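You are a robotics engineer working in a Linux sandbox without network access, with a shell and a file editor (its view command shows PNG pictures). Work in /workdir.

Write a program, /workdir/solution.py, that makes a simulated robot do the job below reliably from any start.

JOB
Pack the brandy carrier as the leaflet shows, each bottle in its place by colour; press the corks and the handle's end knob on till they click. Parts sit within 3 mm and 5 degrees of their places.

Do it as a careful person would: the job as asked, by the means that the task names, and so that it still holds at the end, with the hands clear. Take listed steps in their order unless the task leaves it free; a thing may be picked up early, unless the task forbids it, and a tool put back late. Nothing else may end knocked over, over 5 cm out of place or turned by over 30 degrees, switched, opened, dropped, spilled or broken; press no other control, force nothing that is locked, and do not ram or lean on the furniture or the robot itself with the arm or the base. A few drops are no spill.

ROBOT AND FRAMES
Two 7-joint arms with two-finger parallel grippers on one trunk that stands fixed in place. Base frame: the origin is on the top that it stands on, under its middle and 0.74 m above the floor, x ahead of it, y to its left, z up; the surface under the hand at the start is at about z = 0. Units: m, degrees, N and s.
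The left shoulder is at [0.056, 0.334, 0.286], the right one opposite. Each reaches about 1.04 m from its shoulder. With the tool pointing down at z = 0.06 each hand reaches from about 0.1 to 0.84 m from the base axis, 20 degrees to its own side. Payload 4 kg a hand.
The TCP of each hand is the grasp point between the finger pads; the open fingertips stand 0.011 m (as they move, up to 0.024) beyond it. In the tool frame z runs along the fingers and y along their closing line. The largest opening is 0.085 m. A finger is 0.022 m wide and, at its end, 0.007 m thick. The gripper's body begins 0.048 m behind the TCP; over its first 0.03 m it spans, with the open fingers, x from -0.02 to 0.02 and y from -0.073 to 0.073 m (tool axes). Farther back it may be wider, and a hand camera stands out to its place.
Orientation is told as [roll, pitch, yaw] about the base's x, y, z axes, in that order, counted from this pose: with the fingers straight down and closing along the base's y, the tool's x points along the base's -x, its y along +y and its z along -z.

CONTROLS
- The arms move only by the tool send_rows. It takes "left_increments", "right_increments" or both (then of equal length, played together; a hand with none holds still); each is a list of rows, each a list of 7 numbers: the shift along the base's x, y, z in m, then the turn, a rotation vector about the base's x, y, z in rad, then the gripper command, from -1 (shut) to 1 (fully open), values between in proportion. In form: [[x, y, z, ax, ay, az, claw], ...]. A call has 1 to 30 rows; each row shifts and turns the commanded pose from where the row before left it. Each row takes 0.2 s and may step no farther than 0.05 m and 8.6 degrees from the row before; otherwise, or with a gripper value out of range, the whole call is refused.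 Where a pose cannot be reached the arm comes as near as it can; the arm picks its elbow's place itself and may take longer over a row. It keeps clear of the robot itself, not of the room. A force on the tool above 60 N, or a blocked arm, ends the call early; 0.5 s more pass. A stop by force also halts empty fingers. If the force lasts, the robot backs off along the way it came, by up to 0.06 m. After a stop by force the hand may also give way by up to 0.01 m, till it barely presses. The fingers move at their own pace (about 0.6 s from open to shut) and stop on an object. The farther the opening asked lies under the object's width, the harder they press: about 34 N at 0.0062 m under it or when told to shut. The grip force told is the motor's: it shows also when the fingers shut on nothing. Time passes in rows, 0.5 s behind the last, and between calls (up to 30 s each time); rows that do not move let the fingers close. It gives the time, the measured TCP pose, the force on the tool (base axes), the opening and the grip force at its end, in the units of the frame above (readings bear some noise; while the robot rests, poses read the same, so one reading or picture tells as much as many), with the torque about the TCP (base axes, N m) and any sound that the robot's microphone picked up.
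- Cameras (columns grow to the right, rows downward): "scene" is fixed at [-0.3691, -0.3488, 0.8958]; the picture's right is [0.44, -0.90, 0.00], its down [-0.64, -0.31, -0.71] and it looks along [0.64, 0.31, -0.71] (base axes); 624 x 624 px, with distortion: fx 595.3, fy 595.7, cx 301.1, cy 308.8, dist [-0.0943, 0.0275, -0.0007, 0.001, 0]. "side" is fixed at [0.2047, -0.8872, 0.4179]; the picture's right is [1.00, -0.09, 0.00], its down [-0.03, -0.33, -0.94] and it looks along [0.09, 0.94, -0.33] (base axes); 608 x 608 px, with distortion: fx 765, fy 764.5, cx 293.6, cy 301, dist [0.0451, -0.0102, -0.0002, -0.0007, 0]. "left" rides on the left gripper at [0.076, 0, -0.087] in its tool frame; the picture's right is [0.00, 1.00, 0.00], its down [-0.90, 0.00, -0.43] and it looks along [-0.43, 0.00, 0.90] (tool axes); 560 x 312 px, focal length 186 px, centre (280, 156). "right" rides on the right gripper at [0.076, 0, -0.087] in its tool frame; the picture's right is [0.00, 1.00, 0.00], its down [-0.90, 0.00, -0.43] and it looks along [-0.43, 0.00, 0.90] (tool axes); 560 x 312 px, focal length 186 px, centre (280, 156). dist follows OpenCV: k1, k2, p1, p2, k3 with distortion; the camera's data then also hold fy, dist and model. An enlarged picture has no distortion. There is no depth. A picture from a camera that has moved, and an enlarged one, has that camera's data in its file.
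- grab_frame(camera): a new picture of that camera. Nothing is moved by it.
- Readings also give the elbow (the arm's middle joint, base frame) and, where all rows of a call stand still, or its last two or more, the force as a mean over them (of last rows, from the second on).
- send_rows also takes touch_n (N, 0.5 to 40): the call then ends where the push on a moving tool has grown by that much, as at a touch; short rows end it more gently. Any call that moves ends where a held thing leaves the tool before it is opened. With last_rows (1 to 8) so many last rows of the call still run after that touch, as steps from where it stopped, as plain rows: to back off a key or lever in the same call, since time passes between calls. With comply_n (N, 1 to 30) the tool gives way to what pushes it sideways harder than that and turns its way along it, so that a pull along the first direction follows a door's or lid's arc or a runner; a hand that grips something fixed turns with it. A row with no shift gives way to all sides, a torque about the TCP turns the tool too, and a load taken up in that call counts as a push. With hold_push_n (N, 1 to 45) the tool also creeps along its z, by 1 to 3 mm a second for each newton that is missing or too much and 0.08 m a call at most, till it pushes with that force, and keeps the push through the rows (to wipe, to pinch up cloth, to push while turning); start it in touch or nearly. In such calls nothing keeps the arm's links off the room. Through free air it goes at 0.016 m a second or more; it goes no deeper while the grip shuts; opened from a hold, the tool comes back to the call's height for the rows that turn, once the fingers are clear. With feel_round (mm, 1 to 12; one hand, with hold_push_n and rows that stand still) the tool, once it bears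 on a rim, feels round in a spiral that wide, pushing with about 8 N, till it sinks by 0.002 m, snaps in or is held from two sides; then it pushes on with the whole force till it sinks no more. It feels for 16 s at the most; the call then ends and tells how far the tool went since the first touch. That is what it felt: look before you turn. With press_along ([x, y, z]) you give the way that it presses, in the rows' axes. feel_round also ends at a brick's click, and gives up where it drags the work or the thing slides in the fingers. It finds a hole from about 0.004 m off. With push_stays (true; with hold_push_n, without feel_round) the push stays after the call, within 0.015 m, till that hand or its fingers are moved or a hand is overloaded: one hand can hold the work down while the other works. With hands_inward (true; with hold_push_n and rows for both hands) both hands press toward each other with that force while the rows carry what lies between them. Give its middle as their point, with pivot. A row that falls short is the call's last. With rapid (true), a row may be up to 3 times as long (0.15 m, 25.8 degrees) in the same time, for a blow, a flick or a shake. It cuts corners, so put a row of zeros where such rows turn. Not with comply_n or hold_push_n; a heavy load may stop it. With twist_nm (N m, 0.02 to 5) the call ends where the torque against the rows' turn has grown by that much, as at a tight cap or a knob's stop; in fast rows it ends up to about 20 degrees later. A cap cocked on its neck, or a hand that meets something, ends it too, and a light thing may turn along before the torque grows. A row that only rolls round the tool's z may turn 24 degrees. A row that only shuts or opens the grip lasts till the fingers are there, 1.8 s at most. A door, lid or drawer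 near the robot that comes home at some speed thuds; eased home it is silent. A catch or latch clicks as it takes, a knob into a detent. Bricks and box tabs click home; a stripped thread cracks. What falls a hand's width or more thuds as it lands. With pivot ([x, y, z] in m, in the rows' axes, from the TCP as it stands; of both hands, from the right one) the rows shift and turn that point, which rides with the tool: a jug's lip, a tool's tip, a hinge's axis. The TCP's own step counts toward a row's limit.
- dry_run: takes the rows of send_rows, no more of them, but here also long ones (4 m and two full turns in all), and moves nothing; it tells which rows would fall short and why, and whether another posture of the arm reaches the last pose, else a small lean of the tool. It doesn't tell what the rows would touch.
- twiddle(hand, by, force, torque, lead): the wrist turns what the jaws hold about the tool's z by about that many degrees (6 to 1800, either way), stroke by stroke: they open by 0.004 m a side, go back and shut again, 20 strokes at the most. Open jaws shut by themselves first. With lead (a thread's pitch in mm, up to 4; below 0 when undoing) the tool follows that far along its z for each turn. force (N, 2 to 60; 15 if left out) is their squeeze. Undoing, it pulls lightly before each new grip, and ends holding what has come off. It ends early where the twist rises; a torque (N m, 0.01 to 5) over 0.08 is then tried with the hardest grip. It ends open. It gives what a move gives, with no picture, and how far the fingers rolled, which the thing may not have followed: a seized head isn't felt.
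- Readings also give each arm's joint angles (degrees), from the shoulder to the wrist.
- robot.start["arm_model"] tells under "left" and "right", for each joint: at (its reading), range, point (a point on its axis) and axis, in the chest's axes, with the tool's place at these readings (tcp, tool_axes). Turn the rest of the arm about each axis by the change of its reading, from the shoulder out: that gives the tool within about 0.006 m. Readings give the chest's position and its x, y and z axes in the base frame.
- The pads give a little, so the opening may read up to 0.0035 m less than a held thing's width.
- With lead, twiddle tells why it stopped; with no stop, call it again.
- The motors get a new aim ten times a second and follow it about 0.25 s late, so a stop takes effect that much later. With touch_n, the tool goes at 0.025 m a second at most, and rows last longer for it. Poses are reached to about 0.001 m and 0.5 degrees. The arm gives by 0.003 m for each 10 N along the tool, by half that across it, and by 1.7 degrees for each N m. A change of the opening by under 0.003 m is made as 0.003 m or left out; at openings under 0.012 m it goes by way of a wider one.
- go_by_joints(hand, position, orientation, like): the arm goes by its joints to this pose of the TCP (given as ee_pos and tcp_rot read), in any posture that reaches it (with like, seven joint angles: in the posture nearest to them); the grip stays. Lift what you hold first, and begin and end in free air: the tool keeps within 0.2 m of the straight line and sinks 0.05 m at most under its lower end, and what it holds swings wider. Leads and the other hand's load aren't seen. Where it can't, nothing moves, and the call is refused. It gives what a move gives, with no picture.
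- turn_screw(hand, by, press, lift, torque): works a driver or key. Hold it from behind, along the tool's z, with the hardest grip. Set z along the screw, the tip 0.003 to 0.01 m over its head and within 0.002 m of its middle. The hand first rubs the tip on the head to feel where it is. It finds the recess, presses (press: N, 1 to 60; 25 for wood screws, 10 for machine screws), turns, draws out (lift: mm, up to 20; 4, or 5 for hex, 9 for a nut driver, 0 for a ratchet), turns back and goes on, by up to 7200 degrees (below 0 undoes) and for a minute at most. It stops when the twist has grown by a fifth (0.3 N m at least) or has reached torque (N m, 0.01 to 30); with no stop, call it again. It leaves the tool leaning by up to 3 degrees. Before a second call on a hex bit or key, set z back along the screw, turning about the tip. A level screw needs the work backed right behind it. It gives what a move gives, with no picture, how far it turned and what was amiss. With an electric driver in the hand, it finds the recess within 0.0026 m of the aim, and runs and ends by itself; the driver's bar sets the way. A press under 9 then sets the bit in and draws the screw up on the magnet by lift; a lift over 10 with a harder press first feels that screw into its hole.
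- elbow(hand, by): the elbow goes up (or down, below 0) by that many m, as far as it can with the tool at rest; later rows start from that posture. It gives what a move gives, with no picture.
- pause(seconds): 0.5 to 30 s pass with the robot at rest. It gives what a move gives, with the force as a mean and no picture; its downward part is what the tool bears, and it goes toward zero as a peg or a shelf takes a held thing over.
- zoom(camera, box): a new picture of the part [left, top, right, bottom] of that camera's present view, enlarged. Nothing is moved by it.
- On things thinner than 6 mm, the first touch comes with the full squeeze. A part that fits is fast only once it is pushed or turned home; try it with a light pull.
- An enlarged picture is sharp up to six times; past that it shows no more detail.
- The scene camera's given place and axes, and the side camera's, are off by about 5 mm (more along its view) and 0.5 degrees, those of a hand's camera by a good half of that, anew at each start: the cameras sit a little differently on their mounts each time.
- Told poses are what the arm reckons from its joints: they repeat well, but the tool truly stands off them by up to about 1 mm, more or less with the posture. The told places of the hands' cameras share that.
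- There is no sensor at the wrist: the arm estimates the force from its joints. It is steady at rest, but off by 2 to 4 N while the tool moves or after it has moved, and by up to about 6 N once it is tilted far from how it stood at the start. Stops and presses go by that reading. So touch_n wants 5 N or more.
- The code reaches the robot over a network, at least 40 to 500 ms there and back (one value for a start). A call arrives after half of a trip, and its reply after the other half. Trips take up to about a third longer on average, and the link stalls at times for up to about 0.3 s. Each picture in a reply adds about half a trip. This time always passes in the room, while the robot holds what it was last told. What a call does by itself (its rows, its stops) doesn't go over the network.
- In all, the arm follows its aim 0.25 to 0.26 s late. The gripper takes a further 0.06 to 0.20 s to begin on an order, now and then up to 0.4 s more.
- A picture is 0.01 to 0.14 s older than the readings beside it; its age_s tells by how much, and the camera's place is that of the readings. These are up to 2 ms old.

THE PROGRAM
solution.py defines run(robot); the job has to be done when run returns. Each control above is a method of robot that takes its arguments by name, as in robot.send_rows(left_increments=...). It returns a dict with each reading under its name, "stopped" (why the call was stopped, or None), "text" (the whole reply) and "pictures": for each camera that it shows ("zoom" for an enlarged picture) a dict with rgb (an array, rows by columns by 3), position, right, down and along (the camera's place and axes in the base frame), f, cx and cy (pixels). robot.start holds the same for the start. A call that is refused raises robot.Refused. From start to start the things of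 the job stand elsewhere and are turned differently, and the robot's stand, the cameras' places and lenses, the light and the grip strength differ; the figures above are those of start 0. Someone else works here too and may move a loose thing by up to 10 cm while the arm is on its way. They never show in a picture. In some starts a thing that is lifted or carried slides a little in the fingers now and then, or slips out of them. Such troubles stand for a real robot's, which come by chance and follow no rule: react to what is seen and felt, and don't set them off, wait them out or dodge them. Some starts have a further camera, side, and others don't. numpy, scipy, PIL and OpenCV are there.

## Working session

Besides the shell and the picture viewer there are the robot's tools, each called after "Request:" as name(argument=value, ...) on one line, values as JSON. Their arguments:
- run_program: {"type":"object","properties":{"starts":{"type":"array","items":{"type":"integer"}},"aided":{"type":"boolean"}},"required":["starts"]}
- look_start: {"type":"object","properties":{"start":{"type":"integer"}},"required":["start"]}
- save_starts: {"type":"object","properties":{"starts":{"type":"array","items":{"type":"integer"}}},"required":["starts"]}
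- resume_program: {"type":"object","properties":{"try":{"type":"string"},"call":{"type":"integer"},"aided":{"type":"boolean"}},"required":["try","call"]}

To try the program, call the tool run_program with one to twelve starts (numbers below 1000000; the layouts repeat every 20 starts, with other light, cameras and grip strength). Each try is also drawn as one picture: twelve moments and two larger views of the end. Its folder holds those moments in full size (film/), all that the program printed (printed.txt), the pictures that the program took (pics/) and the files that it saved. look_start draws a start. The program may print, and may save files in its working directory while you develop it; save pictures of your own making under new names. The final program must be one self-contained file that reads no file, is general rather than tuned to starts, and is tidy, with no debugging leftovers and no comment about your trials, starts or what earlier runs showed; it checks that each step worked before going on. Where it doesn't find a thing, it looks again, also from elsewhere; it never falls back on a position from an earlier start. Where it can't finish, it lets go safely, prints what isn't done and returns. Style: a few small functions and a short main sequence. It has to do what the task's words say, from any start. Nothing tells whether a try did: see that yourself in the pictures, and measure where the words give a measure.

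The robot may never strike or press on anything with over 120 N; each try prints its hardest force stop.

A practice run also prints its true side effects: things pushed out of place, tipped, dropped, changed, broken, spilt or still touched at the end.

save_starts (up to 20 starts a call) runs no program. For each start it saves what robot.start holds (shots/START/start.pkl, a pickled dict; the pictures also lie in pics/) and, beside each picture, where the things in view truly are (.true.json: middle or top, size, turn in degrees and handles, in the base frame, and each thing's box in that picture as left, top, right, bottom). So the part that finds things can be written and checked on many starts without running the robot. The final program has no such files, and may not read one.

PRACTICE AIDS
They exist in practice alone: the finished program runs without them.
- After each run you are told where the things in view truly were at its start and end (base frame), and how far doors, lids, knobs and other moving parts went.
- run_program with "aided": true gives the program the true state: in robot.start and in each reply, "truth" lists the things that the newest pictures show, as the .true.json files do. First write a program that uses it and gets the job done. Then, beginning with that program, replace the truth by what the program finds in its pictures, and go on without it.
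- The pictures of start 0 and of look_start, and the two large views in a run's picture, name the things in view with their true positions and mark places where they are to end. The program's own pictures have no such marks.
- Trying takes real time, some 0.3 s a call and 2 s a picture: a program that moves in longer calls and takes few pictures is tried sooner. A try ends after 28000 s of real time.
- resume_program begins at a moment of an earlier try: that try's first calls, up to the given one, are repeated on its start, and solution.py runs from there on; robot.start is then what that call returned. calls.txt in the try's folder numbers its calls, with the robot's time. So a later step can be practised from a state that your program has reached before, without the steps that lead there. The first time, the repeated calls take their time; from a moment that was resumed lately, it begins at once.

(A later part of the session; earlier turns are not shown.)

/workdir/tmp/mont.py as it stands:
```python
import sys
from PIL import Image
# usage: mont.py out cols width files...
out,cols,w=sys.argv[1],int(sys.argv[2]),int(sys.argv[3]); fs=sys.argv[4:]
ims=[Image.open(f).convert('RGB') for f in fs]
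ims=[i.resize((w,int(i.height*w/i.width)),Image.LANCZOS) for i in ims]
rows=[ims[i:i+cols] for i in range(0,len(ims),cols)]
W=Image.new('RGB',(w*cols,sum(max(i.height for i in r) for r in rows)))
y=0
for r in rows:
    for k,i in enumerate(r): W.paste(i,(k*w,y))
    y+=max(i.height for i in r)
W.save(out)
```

View /workdir/tmp/a.png

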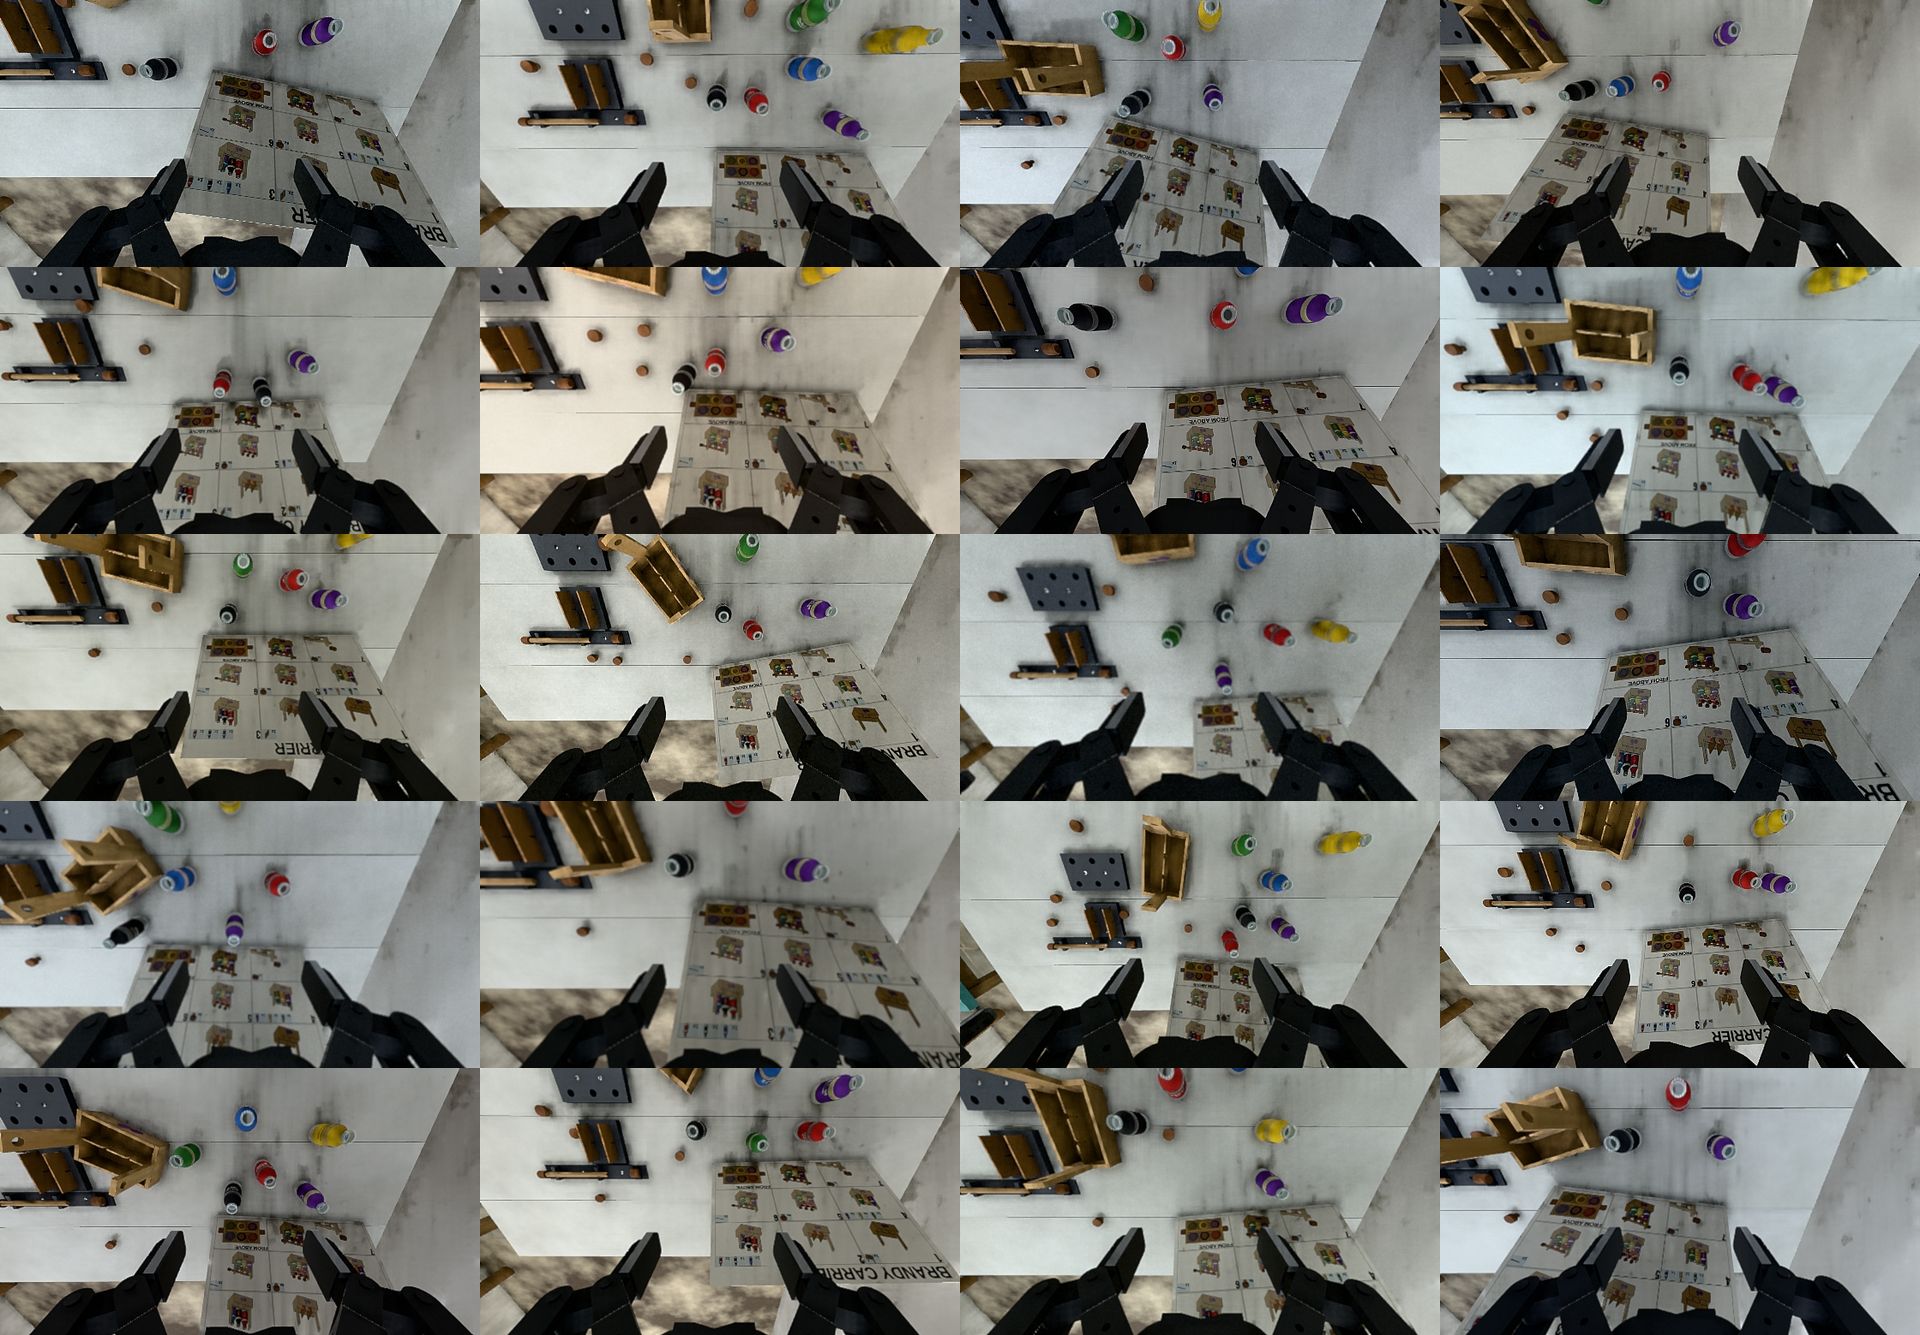

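```bash
cd /workdir; python3 - <<'E'
from PIL import Image, ImageOps
C=[(233,89),(742,168),(1133,135),(1590,127),(198,417),(717,403),(1195,403),(1668,427),(230,647),(737,675),(1222,716),(1638,663),(170,960),(728,915),(1200,973),(1668,942),(245,1232),(738,1175),(1203,1228),(1583,1203)]
W=Image.new('RGB',(240*5,150*4))
for s,(x,y) in enumerate(C):
    x=(x-480*(s%4))*560/480; y=(y-267*(s//4))*560/480
    im=Image.open(f'shots/{s}/pics/000_left.png').convert('RGB').crop((int(x-40),int(y-25),int(x+40),int(y+25))).rotate(180).resize((240,150),Image.BICUBIC)
    W.paste(ImageOps.autocontrast(im),((s%5)*240,(s//5)*150))
W.save('tmp/a.png')
E
```

```text
(no output)
```

View /workdir/tmp/a.png

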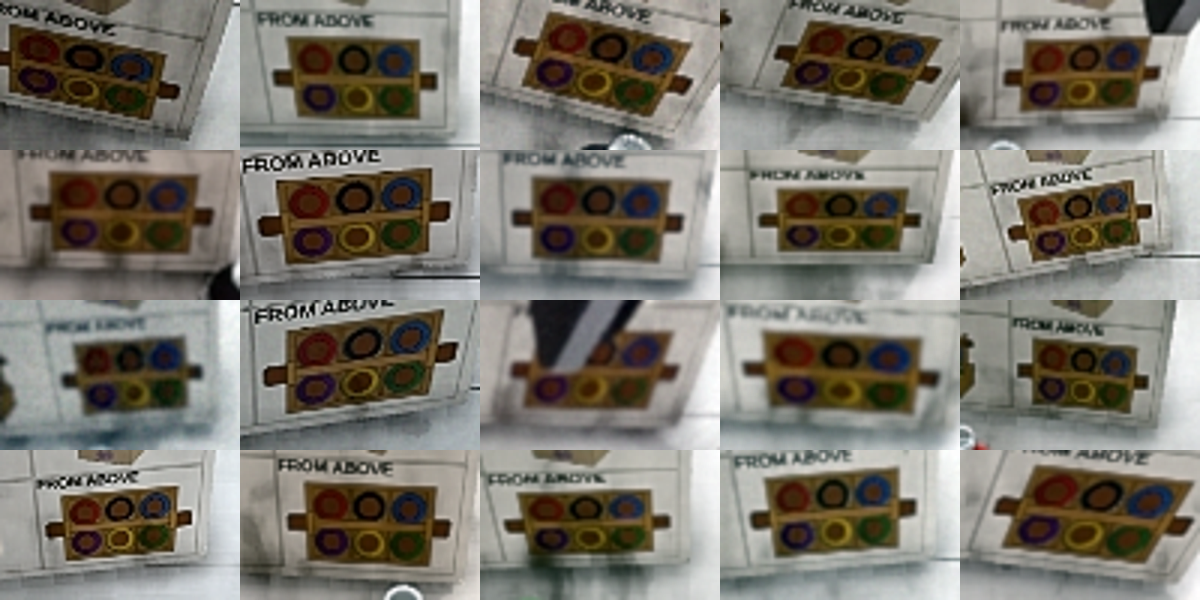

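```bash
cd /workdir
cat > solution.py <<'E'
import numpy as np, pickle, time
from scipy.spatial.transform import Rotation as Rot
np.set_printoptions(precision=4,suppress=True,linewidth=200)
F=np.diag([-1.,1,-1])
def ori(phi,tilt=0):
    return Rot.from_euler('z',phi,degrees=True).as_matrix()@np.diag([1.,-1,-1])@Rot.from_euler('y',tilt,degrees=True).as_matrix()
def run(robot):
    st={'r':robot.start}; shots=[]
    def pose(h):
        r=st['r']; return np.array(r[h+'_ee_pos']),Rot.from_euler('xyz',r[h+'_tcp_rot'],degrees=True).as_matrix()@F
    def move(h,p,R,g=1):
        p0,R0=pose(h); d=np.array(p)-p0; w=Rot.from_matrix(R@R0.T).as_rotvec()
        n=int(max(np.linalg.norm(d)/0.03,np.linalg.norm(w)/0.14))+1
        t=time.time()
        st['r']=r=robot.send_rows(**{h+'_increments':[[*(d/n),*(w/n),g]]*n})
        p1,R1=pose(h)
        print('move',h,np.array(p),'err',(p1-p)*1000,Rot.from_matrix(R1@R.T).as_rotvec(degrees=True),r[h+'_joint angles'],r['stopped'],r['time'],r[h+'_force'],round(time.time()-t,2))
    def shot(h,box=None):
        t=time.time()
        r=robot.zoom(camera=h,box=box) if box else robot.grab_frame(camera=h)
        c=r['pictures']['zoom' if box else h]; p,R=pose(h)
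        print(' shot',R.T@(c['position']-p),R.T@c['along'],c['f'],c['cx'],c['cy'],c['rgb'].shape,list(r),round(time.time()-t,2))
        shots.append((h,p,R,c))
    def aim(h,P,half):
        p,R=pose(h); q=R.T@(np.array(P)-p)-[0.076,0,-0.087]
        z=q@[-0.43,0,0.903]; u=280+186.2*q[1]/z; v=156+186.2*(q@[-0.903,0,-0.43])/z
        w=186.2*half/z*560/312; hh=186.2*half/z
        w=min(w,280);hh=min(hh,156);u=np.clip(u,w,560-w);v=np.clip(v,hh,312-hh)
        shot(h,[int(u-w),int(v-hh),int(u+w),int(v+hh)])
    move('left',[0.35,0.35,0.35],ori(180))
    print(robot.dry_run(right_increments=[[0,0,0,0,0,0.5,1],[0,0,0,0,0,1,1],[0.5,0,0,0,0,0,1]]))
    print(robot.dry_run(right_increments=[[0,0,0,0,0,-0.5,1]]))
    C=[0.30,-0.15,0.02]
    for phi in (180,135,90,45,0,-45,-90):
        R=ori(phi); move('right',np.array([0.30,-0.15,0.13])-0.03*R[:,0],R)
        aim('right',C,0.07)
    shot('right',[170,170,250,250]); shot('right',[310,170,390,250]); shot('right',[180,170,380,282])
    move('right',[0.30,-0.15,0.25],ori(0))
    for phi in (0,60,120):
        R=ori(phi); move('right',np.array([0.262,0.061,0.22])-0.05*R[:,0],R)
        aim('right',[0.262,0.061,0.06],0.09); shot('right')
    r=robot.go_by_joints(hand='right',position=[0.4,-0.2,0.3],orientation=[0,0,180],like=[20,20,0,80,0,80,0]); print(r['text'])
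    r=robot.elbow(hand='right',by=-0.05); print(r['text'])
    pickle.dump(shots,open('shots.pkl','wb'))
E
```

```text
(no output)
```

Request:
run_program(starts=[1])

```text
start 1: the program ran to its end; ended at 40 s after 32 calls; force stops 0; side effects: none; picture: runs/004_start1/film.png
truly, at the start (base frame, m): bottle carrier middle [0.262, 0.061, 0.085], turned 1.0 degrees; divider card middle [0.42, -0.125, 0.029], turned 0.0 degrees; divider card middle [0.42, -0.175, 0.029], turned 0.0 degrees; plum brandy bottle middle [0.497, 0.393, 0.059], turned -100.0 degrees; quince brandy bottle middle [0.34, 0.437, 0.059], turned 61.0 degrees; sage brandy bottle middle [0.3, 0.277, 0.059], turned 66.0 degrees; cherry liqueur bottle middle [0.446, 0.201, 0.059], turned -24.0 degrees; walnut liqueur bottle middle [0.439, 0.121, 0.059], turned 165.0 degrees; fig brandy bottle middle [0.386, 0.289, 0.059], turned 158.0 degrees; handle rod middle [0.501, -0.25, 0.026], turned 0.0 degrees; cork middle [0.415, 0.064, 0.013], turned -16.0 degrees; cork middle [0.286, 0.185, 0.013], turned -36.0 degrees; cork middle [0.381, -0.269, 0.013], turned -155.0 degrees; cork middle [0.368, -0.022, 0.013], turned 112.0 degrees; cork middle [0.091, -0.117, 0.013], turned -156.0 degrees; cork middle [0.327, -0.38, 0.013], turned -126.0 degrees
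truly, at the end (base frame, m): bottle carrier middle [0.262, 0.061, 0.085], turned 1.0 degrees; divider card middle [0.42, -0.125, 0.029], turned 0.0 degrees; divider card middle [0.42, -0.175, 0.029], turned 0.0 degrees; plum brandy bottle middle [0.497, 0.393, 0.059], turned -100.0 degrees; quince brandy bottle middle [0.34, 0.437, 0.059], turned 61.0 degrees; sage brandy bottle middle [0.3, 0.277, 0.059], turned 66.0 degrees; cherry liqueur bottle middle [0.446, 0.201, 0.059], turned -24.0 degrees; walnut liqueur bottle middle [0.439, 0.121, 0.059], turned 165.0 degrees; fig brandy bottle middle [0.386, 0.289, 0.059], turned 158.0 degrees; handle rod middle [0.501, -0.25, 0.026], turned 0.0 degrees; cork middle [0.415, 0.064, 0.013], turned -16.0 degrees; cork middle [0.286, 0.185, 0.013], turned -36.0 degrees; cork middle [0.381, -0.269, 0.013], turned -155.0 degrees; cork middle [0.368, -0.022, 0.013], turned 112.0 degrees; cork middle [0.091, -0.117, 0.013], turned -156.0 degrees; cork middle [0.327, -0.38, 0.013], turned -126.0 degrees
0.076   0.0001 -0.0881] [-0.4293 -0.0007  0.9032] 186.2 280.0 156.0 (312, 560, 3) ['stopped', 'text', 'taken', 'pictures'] 0.76
move right [0.237  0.0177 0.22  ] err [ 0.4    -0.2987 -0.1   ] [-0.0866  0.0501 -0.1   ] [52.4, 17.3, -13.4, 103.6, 4.6, 59.7, -7.6] None 28.8 [0.0, -0.9, 1.0] 2.29
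 shot [ 0.0759 -0.0003 -0.088 ] [-0.429   0.0024  0.9034] 404.2 282.2 300.3 (312, 560, 3) ['stopped', 'text', '2.17 times; it has an f, cx and cy of its own', 'pictures'] 0.95
 shot [ 0.0759 -0.0002 -0.0881] [-0.4291  0.002   0.9033] 186.2 280.0 156.0 (312, 560, 3) ['stopped', 'text', 'taken', 'pictures'] 0.87
move right [0.287  0.0177 0.22  ] err [-0.3     0.0013 -0.1   ] [0.0366 0.1366 0.0001] [38.3, 21.8, -25.2, 98.8, 10.1, 61.7, 53.3] None 31.6 [-0.7, -0.1, 0.2] 2.15
 shot [ 0.0765 -0.     -0.0879] [-0.4308 -0.      0.9025] 406.3 280.0 298.9 (312, 560, 3) ['stopped', 'text', '2.18 times; it has an f, cx and cy of its own', 'pictures'] 1.47
 shot [ 0.0766  0.     -0.0879] [-0.4307 -0.0003  0.9026] 186.2 280.0 156.0 (312, 560, 3) ['stopped', 'text', 'taken', 'pictures'] 1.03
time: 36.6
left_ee_pos: [0.3495, 0.35, 0.3504]
left_tcp_rot: [-0.1, 0.0, -0.1]
left_force: [0.1, 1.0, -0.2]
left_ft_torque: [0.24, -0.06, 0.17]
left_grip_width: 0.0853
left_grip_force: 0.0
left_joint angles: [-94.8, 10.1, -100.5, 99.7, 9.9, 82.3, 172.9]
left_elbow: [0.0422, 0.396, 0.701]
right_ee_pos: [0.3996, -0.1998, 0.3]
right_tcp_rot: [-0.1, 0.0, 179.9]
right_force: [-0.2, 1.4, 1.4]
right_ft_torque: [-0.28, 0.04, 0.12]
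right_grip_width: 0.0853
right_grip_force: 0.2
right_joint angles: [23.4, 8.5, 3.1, 98.5, -0.5, 72.9, -20.2]
right_elbow: [0.1201, -0.31, 0.7019]
chest position: [-0.0001, -0.0001, 0.2859]
chest axes: [[1.0, 0.0, 0.0], [0.0, 1.0, 0.0], [0.0, 0.0, 1.0]]
head pan, tilt: [4.5, 60.4]
time: 40.4
left_ee_pos: [0.3495, 0.3501, 0.3504]
left_tcp_rot: [-0.1, 0.0, -0.1]
left_force: [0.2, 1.0, -0.2]
left_ft_torque: [0.25, -0.05, 0.17]
left_grip_width: 0.0853
left_grip_force: 0.1
left_joint angles: [-94.8, 10.1, -100.5, 99.7, 9.9, 82.3, 172.9]
left_elbow: [0.0409, 0.396, 0.701]
right_ee_pos: [0.4, -0.2, 0.2998]
right_tcp_rot: [0.0, 0.0, 180.0]
right_force: [0.9, -0.5, -0.4]
right_ft_torque: [-0.01, 0.19, 0.12]
right_grip_width: 0.0853
right_grip_force: 0.1
right_joint angles: [82.9, 27.4, 91.9, 100.1, -27.7, 81.9, 13.4]
right_elbow: [0.096, -0.1341, 0.657]
chest position: [-0.0001, -0.0001, 0.2859]
chest axes: [[1.0, 0.0, 0.0], [0.0, 1.0, 0.0], [0.0, 0.0, 1.0]]
head pan, tilt: [4.5, 60.4]
```

```bash
cd /workdir; head -32 runs/004_start1/printed.txt | cut -c1-700; ls runs/004_start1 runs/004_start1/pics/*.png; cd runs/004_start1/pics; python3 /workdir/tmp/mont.py /workdir/tmp/a.png 3 560 $(ls *zoom.png | sed -n '1p;2p;4p;5p;8p;9p;10p;11p;12p')
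```

```text
move left [0.35 0.35 0.35] err [-0.5  0.4  0.4] [-0.2001 -0.0998 -0.1002] [-95.2, 10.3, -100.8, 99.8, 10.0, 82.2, 172.9] None 3.7 [0.4, 1.9, -0.5] 3.74
{'stopped': None, 'text': 'right hand would fall short: row 2, 3 (row 2: joint 6, 7 at its end (1 is at the shoulder); short by 0.001 m and 8.0 degrees; no clear posture reaches the last pose from here)', 'right hand would fall short': 'row 2, 3 (row 2: joint 6, 7 at its end (1 is at the shoulder); short by 0.001 m and 8.0 degrees; no clear posture reaches the last pose from here)', 'pictures': {}}
{'stopped': None, 'text': 'every row is in reach', 'every row is in reach': '', 'pictures': {}}
move right [ 0.33 -0.15  0.13] err [-0.2  0.7 -0.6] [-0.1  0.   0. ] [1.8, 23.8, -41.2, 122.6, 23.6, 41.6, 121.4] None 6.5 [1.6, 0.0, 1.9] 2.43
 shot [ 0.0765 -0.0002 -0.0885] [-0.4312  0.0014  0.9023] 438.2 282.4 252.5 (312, 560, 3) ['stopped', 'text', '2.35 times; it has an f, cx and cy of its own', 'pictures'] 2.04
move right [ 0.3212 -0.1712  0.13  ] err [ 0.9868 -0.9868  0.5   ] [-0.0706  0.0708 -0.2   ] [6.5, 18.9, -30.1, 125.9, 15.1, 38.6, 87.6] None 8.7 [0.3, -0.4, -0.2] 2.15
 shot [ 0.0766 -0.0006 -0.088 ] [-0.4312  0.0031  0.9023] 440.0 281.2 257.6 (312, 560, 3) ['stopped', 'text', '2.36 times; it has an f, cx and cy of its own', 'pictures'] 0.9
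move right [ 0.3  -0.18  0.13] err [-0.2 -0.1 -0.3] [-0.1998 -0.2002  0.1003] [15.4, 15.0, -19.7, 130.2, 8.9, 36.0, 48.3] None 10.8 [0.6, -0.2, 0.6] 1.88
 shot [ 0.0762 -0.0009 -0.088 ] [-0.4296  0.0023  0.9031] 436.9 281.2 253.4 (312, 560, 3) ['stopped', 'text', '2.35 times; it has an f, cx and cy of its own', 'pictures'] 0.77
move right [ 0.2788 -0.1712  0.13  ] err [-0.0868  0.2132 -0.7   ] [ 0.   0.  -0.1] [26.6, 13.0, -10.7, 132.3, 4.2, 35.0, 4.4] None 12.9 [0.7, 0.0, -0.8] 1.65
 shot [ 0.0763 -0.0001 -0.0884] [-0.4299  0.0027  0.9029] 440.0 281.2 252.9 (312, 560, 3) ['stopped', 'text', '2.36 times; it has an f, cx and cy of its own', 'pictures'] 1.47
move right [ 0.27 -0.15  0.13] err [ 0.3 -0.1  0.3] [ 0.  -0.2  0. ] [38.5, 13.0, -2.1, 131.6, 1.0, 35.3, -41.4] None 15.1 [1.6, -0.9, 1.3] 2.34
 shot [ 0.0761  0.0001 -0.088 ] [-0.4299  0.0015  0.9029] 441.9 282.4 252.1 (312, 560, 3) ['stopped', 'text', '2.37 times; it has an f, cx and cy of its own', 'pictures'] 0.84
move right [ 0.2788 -0.1288  0.13  ] err [0.2132 0.6868 0.2   ] [ 0.0002 -0.1414  0.2001] [48.5, 15.0, 7.2, 128.5, -2.9, 36.6, -84.0] None 17.3 [-0.6, -1.3, 0.2] 1.96
 shot [ 0.0759  0.0005 -0.0883] [-0.4289 -0.0005  0.9033] 440.0 278.8 252.9 (312, 560, 3) ['stopped', 'text', '2.36 times; it has an f, cx and cy of its own', 'pictures'] 0.85
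move right [ 0.3  -0.12  0.13] err [-0.3 -0.5  0.4] [ 0.1005  0.1997 -0.2998] [55.1, 17.5, 17.8, 125.2, -8.8, 38.6, -121.4] None 19.4 [0.8, -1.3, 0.8] 2.12
 shot [ 0.0763  0.0005 -0.0877] [-0.4308  0.0001  0.9025] 440.2 282.4 252.9 (312, 560, 3) ['stopped', 'text', '2.36 times; it has an f, cx and cy of its own', 'pictures'] 1.56
 shot [ 0.0763  0.0004 -0.0878] [-0.431   0.0004  0.9024] 726.3 553.0 -54.6 (312, 560, 3) ['stopped', 'text', '3.90 times; it has an f, cx and cy of its own', 'pictures'] 0.84
 shot [ 0.0763  0.0004 -0.0878] [-0.4312  0.0004  0.9023] 726.3 7.0 -54.6 (312, 560, 3) ['stopped', 'text', '3.90 times; it has an f, cx and cy of its own', 'pictures'] 0.76
 shot [ 0.0763  0.0003 -0.0878] [-0.4313  0.0004  0.9023] 518.8 280.0 -39.0 (312, 560, 3) ['stopped', 'text', '2.79 times; it has an f, cx and cy of its own', 'pictures'] 0.85
move right [ 0.3  -0.15  0.25] err [-0.3 -0.8  0.8] [ 0.2005 -0.1995  0.3003] [42.8, 2.5, 6.6, 115.2, -0.4, 62.1, -35.7] None 23.6 [0.2, -0.3, 2.6] 3.14
move right [0.212 0.061 0.22 ] err [-0.8  0.4 -0.8] [-0.2     0.3     0.0005] [67.4, 20.3, -1.6, 98.5, 0.4, 61.5, -69.0] None 26.0 [-0.4, -0.7, 0.5] 2.51
 shot [ 0.0762  0.0002 -0.0881] [-0.4292 -0.0002  0.9033] 400.7 281.1 301.2 (312, 560, 3) ['stopped', 'text', '2.15 times; it has an f, cx and cy of its own', 'pictures'] 1.56
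 shot [ 0.076   0.0001 -0.0881] [-0.4293 -0.0007  0.9032] 186.2 280.0 156.0 (312, 560, 3) ['stopped', 'text', 'taken', 'pictures'] 0.76
move right [0.237  0.0177 0.22  ] err [ 0.4    -0.2987 -0.1   ] [-0.0866  0.0501 -0.1   ] [52.4, 17.3, -13.4, 103.6, 4.6, 59.7, -7.6] None 28.8 [0.0, -0.9, 1.0] 2.29
 shot [ 0.0759 -0.0003 -0.088 ] [-0.429   0.0024  0.9034] 404.2 282.2 300.3 (312, 560, 3) ['stopped', 'text', '2.17 times; it has an f, cx and cy of its own', 'pictures'] 0.95
 shot [ 0.0759 -0.0002 -0.0881] [-0.4291  0.002   0.9033] 186.2 280.0 156.0 (312, 560, 3) ['stopped', 'text', 'taken', 'pictures'] 0.87
move right [0.287  0.0177 0.22  ] err [-0.3     0.0013 -0.1   ] [0.0366 0.1366 0.0001] [38.3, 21.8, -25.2, 98.8, 10.1, 61.7, 53.3] None 31.6 [-0.7, -0.1, 0.2] 2.15
 shot [ 0.0765 -0.     -0.0879] [-0.4308 -0.      0.9025] 406.3 280.0 298.9 (312, 560, 3) ['stopped', 'text', '2.18 times; it has an f, cx and cy of its own', 'pictures'] 1.47
 shot [ 0.0766  0.     -0.0879] [-0.4307 -0.0003  0.9026] 186.2 280.0 156.0 (312, 560, 3) ['stopped', 'text', 'taken', 'pictures'] 1.03
time: 36.6
left_ee_pos: [0.3495, 0.35, 0.3504]
runs/004_start1/pics/000_left.png
runs/004_start1/pics/000_right.png
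runs/004_start1/pics/000_scene.png
runs/004_start1/pics/000_side.png
runs/004_start1/pics/006_zoom.png
runs/004_start1/pics/008_zoom.png
runs/004_start1/pics/010_zoom.png
runs/004_start1/pics/013_zoom.png
runs/004_start1/pics/015_zoom.png
runs/004_start1/pics/017_zoom.png
runs/004_start1/pics/020_zoom.png
runs/004_start1/pics/021_zoom.png
runs/004_start1/pics/022_zoom.png
runs/004_start1/pics/023_zoom.png
runs/004_start1/pics/027_zoom.png
runs/004_start1/pics/028_right.png
runs/004_start1/pics/030_zoom.png
runs/004_start1/pics/031_right.png
runs/004_start1/pics/034_zoom.png
runs/004_start1/pics/035_right.png

runs/004_start1:
calls.txt
film
film.png
pics
printed.txt
shots.pkl
solution.py
```

View /workdir/tmp/a.png

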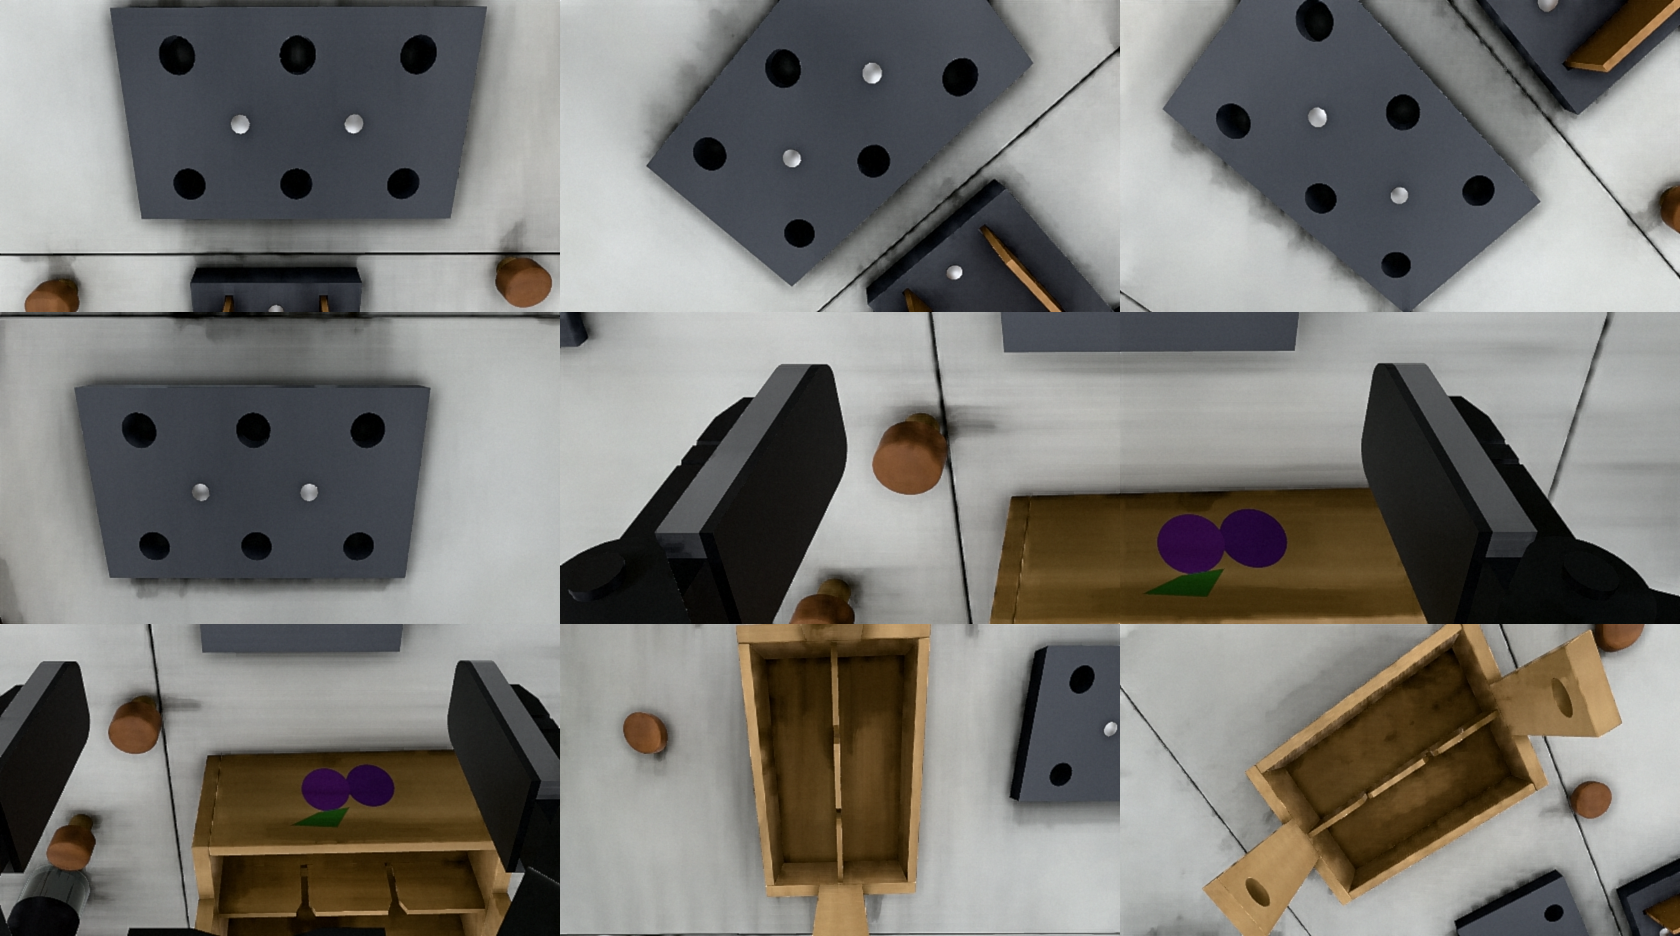

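```bash
cd /workdir; cat > tmp/cal1.py <<'E'
import pickle,numpy as np,cv2
from scipy.spatial.transform import Rotation as Rot
from scipy.optimize import least_squares
np.set_printoptions(precision=3,suppress=True,linewidth=200)
S=pickle.load(open('runs/004_start1/shots.pkl','rb'))[:7]
M=np.array([[0,1,0],[-0.9026,0,-0.4305],[-0.4305,0,0.9026]]).T; M=Rot.from_matrix(M).as_matrix(); t0=np.array([0.076,0,-0.087])
def campose(s,mode):
    h,p,R,c=s
    if mode=='cam': return np.array(c['position']),Rot.from_matrix(np.array([c['right'],c['down'],c['along']]).T).as_matrix()
    return p+R@t0,R@M
obs=[]
H=np.array([[0.32+a,-0.15+b,0.016] for a in(-0.025,0.025) for b in (-0.045,0,0.045)])
for i,s in enumerate(S):
    c=s[3]; g=cv2.GaussianBlur(c['rgb'].astype(np.float32).mean(2),(0,0),0.8)
    n,l,stt,ce=cv2.connectedComponentsWithStats((g<38).astype(np.uint8))
    p,R=campose(s,'cam')
    for k in range(1,n):
        x,y,w,h,a=stt[k]
        if 300<a<1500 and a>0.68*w*h and x>0 and y>0 and y+h<311 and 0.7<w/h<1.4:
            u,v=ce[k]+0.5; d=R@[(u-c['cx'])/c['f'],(v-c['cy'])/c['f'],1]; P=p+d*(0.016-p[2])/d[2]
            obs.append((i,u,v,P))
C=np.mean([o[3] for o in obs if o[0]==0],0); H=H-H.mean(0)+C; print(C)
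O=[(i,u,v,np.argmin(np.linalg.norm(H-P,axis=1))) for i,u,v,P in obs]; print(len(O))
for mode in('cam','tool'):
    def res(x):
        out=[]
        for i,u,v,k in O:
            p,R=campose(S[i],mode); p=p+R@x[:3]; R=R@Rot.from_rotvec(x[3:6]).as_matrix(); c=S[i][3]
            q=R.T@(np.array([x[7+2*k],x[8+2*k],x[6]])-p)
            out+=[(q[0]/q[2]-(u-c['cx'])/c['f'])*q[2]*1000,(q[1]/q[2]-(v-c['cy'])/c['f'])*q[2]*1000]
        return np.r_[out,x[:3]/0.003*0.2,x[3:6]/0.005*0.2,(x[6]-0.016)/0.003*0.2]
    r=least_squares(res,np.r_[np.zeros(6),0.016,H[:,:2].ravel()])
    print(mode,'rms',r.fun[:-7].std(),'t',r.x[:3]*1000,'w',np.degrees(r.x[3:6]),'z',r.x[6]);print(r.x[7:].reshape(-1,2).T*1000)
    e=r.fun[:-7].reshape(-1,2); print([e[[o[0]==i for o in O]].mean(0) for i in range(7)])
for s in S:
    p,R=campose(s,'cam'); Rt=R@M.T; pt=p-Rt@t0
    print((pt)*1000,s[1]*1000,Rot.from_matrix(Rt@np.diag([-1,1,-1])).as_euler('xyz',degrees=True))
E
python3 tmp/cal1.py
```

```text
[ 0.286 -0.143  0.016]
38
cam rms 0.08292682164226113 t [2.669 1.014 0.303] w [-0.014 -0.013 -0.028] z 0.015308025281678222
[[ 259.087  258.888  258.747  315.127  314.91   314.702]
 [-191.196 -140.245  -89.38  -190.996 -140.068  -89.192]]
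[array([ 0.012, -0.065]), array([0.066, 0.006]), array([0.094, 0.007]), array([-0.149,  0.13 ]), array([ 0.068, -0.013]), array([-0.044, -0.08 ]), array([-0.028,  0.041])]
tool rms 0.14148468977147116 t [2.502 1.435 1.4  ] w [ 0.057  0.079 -0.093] z 0.017571666913543588
[[ 260.076  259.926  259.698  314.945  314.773  314.573]
 [-190.272 -140.381  -90.579 -190.106 -140.252  -90.432]]
[array([0.058, 0.168]), array([-0.075, -0.044]), array([-0.369, -0.149]), array([0.146, 0.001]), array([ 0.127, -0.076]), array([-0.026, -0.016]), array([0.03, 0.06])]
[ 329.366 -149.307  130.958] [ 329.8 -149.3  129.4] [-0.019 -0.044  0.016]
[ 321.685 -171.982  131.554] [ 322.2 -172.2  130.5] [ -0.004  -0.04  -44.994]
[ 299.266 -179.808  130.586] [ 299.8 -180.1  129.7] [  0.258  -0.139 -89.719]
[ 279.171 -170.97   130.65 ] [ 278.7 -171.   129.3] [   0.085    0.038 -134.915]
[ 270.467 -150.478  131.281] [ 270.3 -150.1  130.3] [  -0.011    0.241 -179.777]
[ 278.709 -128.427  131.344] [ 279.  -128.1  130.2] [ -0.143   0.194 135.227]
[ 299.086 -120.817  131.16 ] [ 299.7 -120.5  130.4] [ 0.131 -0.12  89.861]
```

```bash
cd /workdir
mkdir -p dev; cat > dev/probe.py <<'E'
import numpy as np, pickle, time
from scipy.spatial.transform import Rotation as Rot
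np.set_printoptions(precision=4,suppress=True,linewidth=200)
F=np.diag([-1.,1,-1])
MOUNT=Rot.from_matrix(np.array([[0,1,0],[-0.9026,0,-0.4305],[-0.4305,0,0.9026]]).T).as_matrix(); T0=np.array([0.076,0,-0.087])
def ori(phi,tilt=0):
    return Rot.from_euler('z',phi,degrees=True).as_matrix()@np.diag([1.,-1,-1])@Rot.from_euler('y',tilt,degrees=True).as_matrix()
class H:
    shots=[]
    def __init__(s,robot,h):
        s.robot,s.h,s.g=robot,h,1; s.r=robot.start; s.p,s.R=s.read()
    def read(s):
        return np.array(s.r[s.h+'_ee_pos']),Rot.from_euler('xyz',s.r[s.h+'_tcp_rot'],degrees=True).as_matrix()@F
    def move(s,p,R=None,step=0.03,**k):
        R=s.R if R is None else R; p=np.array(p,float)
        d=p-s.p; w=Rot.from_matrix(R@s.R.T).as_rotvec()
        n=int(max(np.linalg.norm(d)/step,np.linalg.norm(w)/0.14))+1
        s.r=r=s.robot.send_rows(**{s.h+'_increments':[[*(d/n),*(w/n),s.g]]*n},**k)
        p1,R1=s.read(); s.p,s.R=(p1,R1) if r['stopped'] or k else (p,R)
        print('move',s.h,p,'err',((p1-p)*1000).round(1),Rot.from_matrix(R1@R.T).as_rotvec(degrees=True).round(1),r[s.h+'_joint angles'],r['stopped'],r[s.h+'_force'],r[s.h+'_grip_width'],[l for l in r['text'].split('\n') if not l.startswith(('left_','right_','chest','time','head','left j','right j'))])
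        return r
    def grip(s,w):
        s.g=w/0.0425-1; r=s.move(s.p); print('  grip',w,r[s.h+'_grip_width'],r[s.h+'_grip_force'],r['time'])
    def shot(s,tag,box=None):
        r=s.robot.zoom(camera=s.h,box=box) if box else s.robot.grab_frame(camera=s.h)
        c=r['pictures']['zoom' if box else s.h]
        Rt=np.array([c['right'],c['down'],c['along']]).T@MOUNT.T
        print('  shot',tag,((c['position']-Rt@T0-s.p)*1000).round(2),Rot.from_matrix(Rt@s.R.T).as_rotvec(degrees=True).round(2))
        H.shots.append(dict(c,tag=tag,hand=s.h,width=s.r[s.h+'_grip_width']))
    def aim(s,tag,P,half):
        q=MOUNT.T@(s.R.T@(np.array(P)-s.p)-T0); u=280+186.2*q[0]/q[2]; v=156+186.2*q[1]/q[2]
        hh=min(max(186.2*half/q[2],26),156); w=hh*560/312; u=np.clip(u,w,560-w);v=np.clip(v,hh,312-hh)
        s.shot(tag,[int(u-w),int(v-hh),int(u+w),int(v+hh)])
    def fixed(s,tag,cam,P,half):
        c=s.robot.start['pictures'][cam]; d=np.array(P)-c['position']; z=d@c['along']; u=c['cx']+c['f']*(d@c['right'])/z; v=c['cy']+c['f']*(d@c['down'])/z; h=c['f']*half/z
        r=s.robot.zoom(camera=cam,box=[int(u-h),int(v-h),int(u+h),int(v+h)]); H.shots.append(dict(r['pictures']['zoom'],tag=tag,hand=cam,tool=(s.p,s.R),width=s.r[s.h+'_grip_width']))
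    def view(s,tag,P,half,phi,tilt,dist):
        R=ori(phi,tilt); s.move(np.array(P)-R@(T0+dist*MOUNT@[0,-0.15,1]),R); s.aim(tag,P,half)
def save(): pickle.dump(H.shots,open('shots.pkl','wb'))
E
cat dev/probe.py - > solution.py <<'E'
def run(robot):
    L,R=H(robot,'left'),H(robot,'right')
    L.move([0.35,0.4,0.36],ori(170))
    C=[0.287,-0.14,0.016]
    for phi,tilt,d in ((150,0,0.2),(90,25,0.16),(30,0,0.16),(-30,25,0.26),(-90,30,0.16),(-90,-10,0.24),(0,0,0.3)): R.view('plate',C,0.06,phi,tilt,d)
    for phi,tilt,d in ((0,25,0.17),(90,0,0.17),(90,-20,0.18)): R.view('card',[0.42,-0.15,0.03],0.055,phi,tilt,d)
    for phi,tilt,d in ((90,25,0.16),(0,-10,0.17),(-90,-20,0.17),(150,0,0.17)): R.view('knob',[0.501,-0.11,0.026],0.025,phi,tilt,d)
    for phi,tilt,d in ((150,10,0.2),(90,25,0.2),(0,0,0.17)): R.view('rod',[0.501,-0.23,0.026],0.11 if phi==90 else 0.075,phi,tilt,d)
    for phi,tilt,d in ((0,0,0.16),(-60,-30,0.18),(60,25,0.16)): R.view('cork',[0.381,-0.269,0.013],0.025,phi,tilt,d)
    R.move([0.35,-0.1,0.3],ori(0,10))
    for phi,tilt,d in ((0,25,0.31),(90,25,0.29),(45,0,0.31),(-45,0,0.31),(-90,-20,0.31),(0,-15,0.33)): R.view('carrier',[0.262,0.061,0.07],0.1,phi,tilt,d)
    R.aim('post',[0.192,0.06,0.15],0.03);R.aim('post',[0.332,0.062,0.15],0.03);R.aim('slot',[0.262,0.061,0.05],0.04)
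    for phi,tilt,d in ((0,15,0.23),(-90,-25,0.25),(-150,-10,0.25)):
        R.move(R.p*[1,1,0]+[0,0,0.27]); R.view('bottle',[0.439,0.121,0.07],0.06,phi,tilt,d)
    R.move([0.35,-0.1,0.25],ori(-90,0))
    R.move([0.35,-0.1,0.15],ori(-90,0))
    for w in (0.085,0.04,0.003):
        R.grip(w); R.fixed('hand','side',R.p+[0,0,0.08],0.13); R.shot('fingers',[140,150,420,306])
    R.move([0.35,-0.1,0.15],ori(0,0)); R.fixed('hand','side',R.p+[0,0,0.08],0.13)
    R.move([0.35,-0.1,0.25]); R.grip(0.03)
    R.move([0.263,0.0145,0.25],ori(1)); R.move([0.263,0.0145,0.062]); R.grip(0)
    R.move([0.263,0.0145,0.075],step=0.005); R.fixed('lifted','side',[0.262,0.061,0.085],0.12)
    R.move([0.2155,0.061,0.075],ori(-89)); R.move([0.2155,0.061,0.062],step=0.005); R.grip(0.03); R.move([0.2155,0.061,0.3])
    save()
E
```

```text
(no output)
```

Request:
run_program(starts=[1])

```text
start 1: the program ran to its end; ended at 115 s after 90 calls; force stops 0; side effects: none; picture: runs/005_start1/film.png
truly, at the start (base frame, m): bottle carrier middle [0.262, 0.061, 0.085], turned 1.0 degrees; divider card middle [0.42, -0.125, 0.029], turned 0.0 degrees; divider card middle [0.42, -0.175, 0.029], turned 0.0 degrees; plum brandy bottle middle [0.497, 0.393, 0.059], turned -100.0 degrees; quince brandy bottle middle [0.34, 0.437, 0.059], turned 61.0 degrees; sage brandy bottle middle [0.3, 0.277, 0.059], turned 66.0 degrees; cherry liqueur bottle middle [0.446, 0.201, 0.059], turned -24.0 degrees; walnut liqueur bottle middle [0.439, 0.121, 0.059], turned 165.0 degrees; fig brandy bottle middle [0.386, 0.289, 0.059], turned 158.0 degrees; handle rod middle [0.501, -0.25, 0.026], turned 0.0 degrees; cork middle [0.415, 0.064, 0.013], turned -16.0 degrees; cork middle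 [0.286, 0.185, 0.013], turned -36.0 degrees; cork middle [0.381, -0.269, 0.013], turned -155.0 degrees; cork middle [0.368, -0.022, 0.013], turned 112.0 degrees; cork middle [0.091, -0.117, 0.013], turned -156.0 degrees; cork middle [0.327, -0.38, 0.013], turned -126.0 degrees
truly, at the end (base frame, m): bottle carrier middle [0.262, 0.061, 0.085], turned 1.0 degrees; divider card middle [0.42, -0.125, 0.029], turned 0.0 degrees; divider card middle [0.42, -0.175, 0.029], turned 0.0 degrees; plum brandy bottle middle [0.497, 0.393, 0.059], turned -100.0 degrees; quince brandy bottle middle [0.34, 0.437, 0.059], turned 61.0 degrees; sage brandy bottle middle [0.3, 0.277, 0.059], turned 66.0 degrees; cherry liqueur bottle middle [0.446, 0.201, 0.059], turned -24.0 degrees; walnut liqueur bottle middle [0.439, 0.121, 0.059], turned 165.0 degrees; fig brandy bottle middle [0.386, 0.289, 0.059], turned 158.0 degrees; handle rod middle [0.501, -0.25, 0.026], turned 0.0 degrees; cork middle [0.415, 0.064, 0.013], turned -16.0 degrees; cork middle [0.286, 0.185, 0.013], turned -36.0 degrees; cork middle [0.381, -0.269, 0.013], turned -155.0 degrees; cork middle [0.368, -0.022, 0.013], turned 112.0 degrees; cork middle [0.091, -0.117, 0.013], turned -156.0 degrees; cork middle [0.327, -0.38, 0.013], turned -126.0 degrees
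s [ 207.59 -291.23   37.44] [-43.57 -36.74  23.74]
move right [ 0.35 -0.1   0.15] err [ 207.5 -290.8   35.8] [-43.6 -36.6  23.7] [0.7, 31.4, -22.6, 131.4, -69.8, -58.2, -0.7] None [0.5, -2.6, 0.3] 0.0396 []
  grip 0.04 0.0396 0.1 92.3
  shot fingers [ 207.59 -291.23   37.34] [-43.56 -36.74  23.73]
move right [ 0.35 -0.1   0.15] err [ 207.5 -290.8   35.8] [-43.6 -36.6  23.7] [0.7, 31.4, -22.6, 131.4, -69.8, -58.2, -0.7] None [0.6, -2.6, 0.3] 0.0036 []
  grip 0.003 0.0036 0.1 94.1
  shot fingers [ 207.59 -291.23   37.34] [-43.56 -36.74  23.74]
move right [ 0.35 -0.1   0.15] err [ 208.  -291.    36.2] [ 36.5 -43.8  23.8] [-79.1, 69.2, -78.0, 106.7, 20.2, 31.7, 38.7] None [0.3, 2.5, 1.8] 0.0036 []
move right [ 0.35 -0.1   0.25] err [ 207.7 -290.6   35.3] [ 36.6 -43.7  23.8] [-81.1, 60.5, -86.2, 101.3, 13.5, 41.3, 34.7] None [-0.6, 1.4, 2.7] 0.0036 []
move right [ 0.35 -0.1   0.25] err [ 207.7 -290.6   35.2] [ 36.6 -43.7  23.8] [-81.1, 60.6, -86.2, 101.3, 13.5, 41.2, 34.7] None [-0.6, 1.4, 2.7] 0.0295 []
  grip 0.03 0.0295 0.0 101.4
move right [0.263  0.0145 0.25  ] err [ 207.7 -290.3   34.8] [ 37.2 -43.   23.4] [-85.7, 51.3, -92.6, 124.9, 9.2, 22.5, 28.1] None [0.0, 2.6, 2.1] 0.0295 []
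move right [0.263  0.0145 0.062 ] err [ 208.  -290.4   35.6] [ 37.4 -43.   23.5] [-71.7, 69.1, -61.8, 132.9, 23.9, -2.6, 40.0] None [1.0, 0.9, 2.9] 0.0295 []
move right [0.263  0.0145 0.062 ] err [ 208.  -290.6   35.5] [ 37.4 -43.   23.5] [-71.7, 69.1, -61.8, 132.9, 24.0, -2.6, 40.0] None [1.0, 1.0, 2.8] 0.0 []
  grip 0 0.0 26.0 107.3
move right [0.263  0.0145 0.075 ] err [ 208.1 -290.8   35.9] [ 37.3 -42.9  23.5] [-72.4, 67.4, -63.8, 133.0, 23.0, -1.2, 38.9] None [-1.2, 1.7, 2.8] 0.0 []
move right [0.2155 0.061  0.075 ] err [ 249.1 -330.1   35.4] [-11.3 -63.4  93.3] [-66.7, 64.7, -58.7, 144.8, 10.4, -27.2, 42.5] None [-0.2, 1.5, 3.3] 0.0 ['right hand out of reach, approached as far as the arm can: row 3 (row 3: joint 4 at its end (1 is at the shoulder); short by 0.006 m and 7.0 degrees)']
move right [0.2155 0.061  0.062 ] err [ 249.2 -330.5   36. ] [-11.3 -63.4  93.3] [-66.0, 67.0, -56.6, 144.6, 11.7, -28.8, 43.7] None [1.1, 1.4, 2.8] 0.0 []
move right [0.2155 0.061  0.062 ] err [ 249.  -330.4   36.2] [-11.7 -63.   93.6] [-65.5, 66.5, -56.5, 144.8, 11.3, -29.2, 43.7] None [0.4, 0.6, 4.6] 0.03 []
  grip 0.03 0.03 0.0 112.8
move right [0.2155 0.061  0.3   ] err [ 248.4 -329.4   35.4] [-11.4 -62.8  93.3] [-98.0, 37.0, -104.0, 128.8, -5.7, 16.5, 24.2] None [-0.3, 0.7, 2.2] 0.03 []
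```

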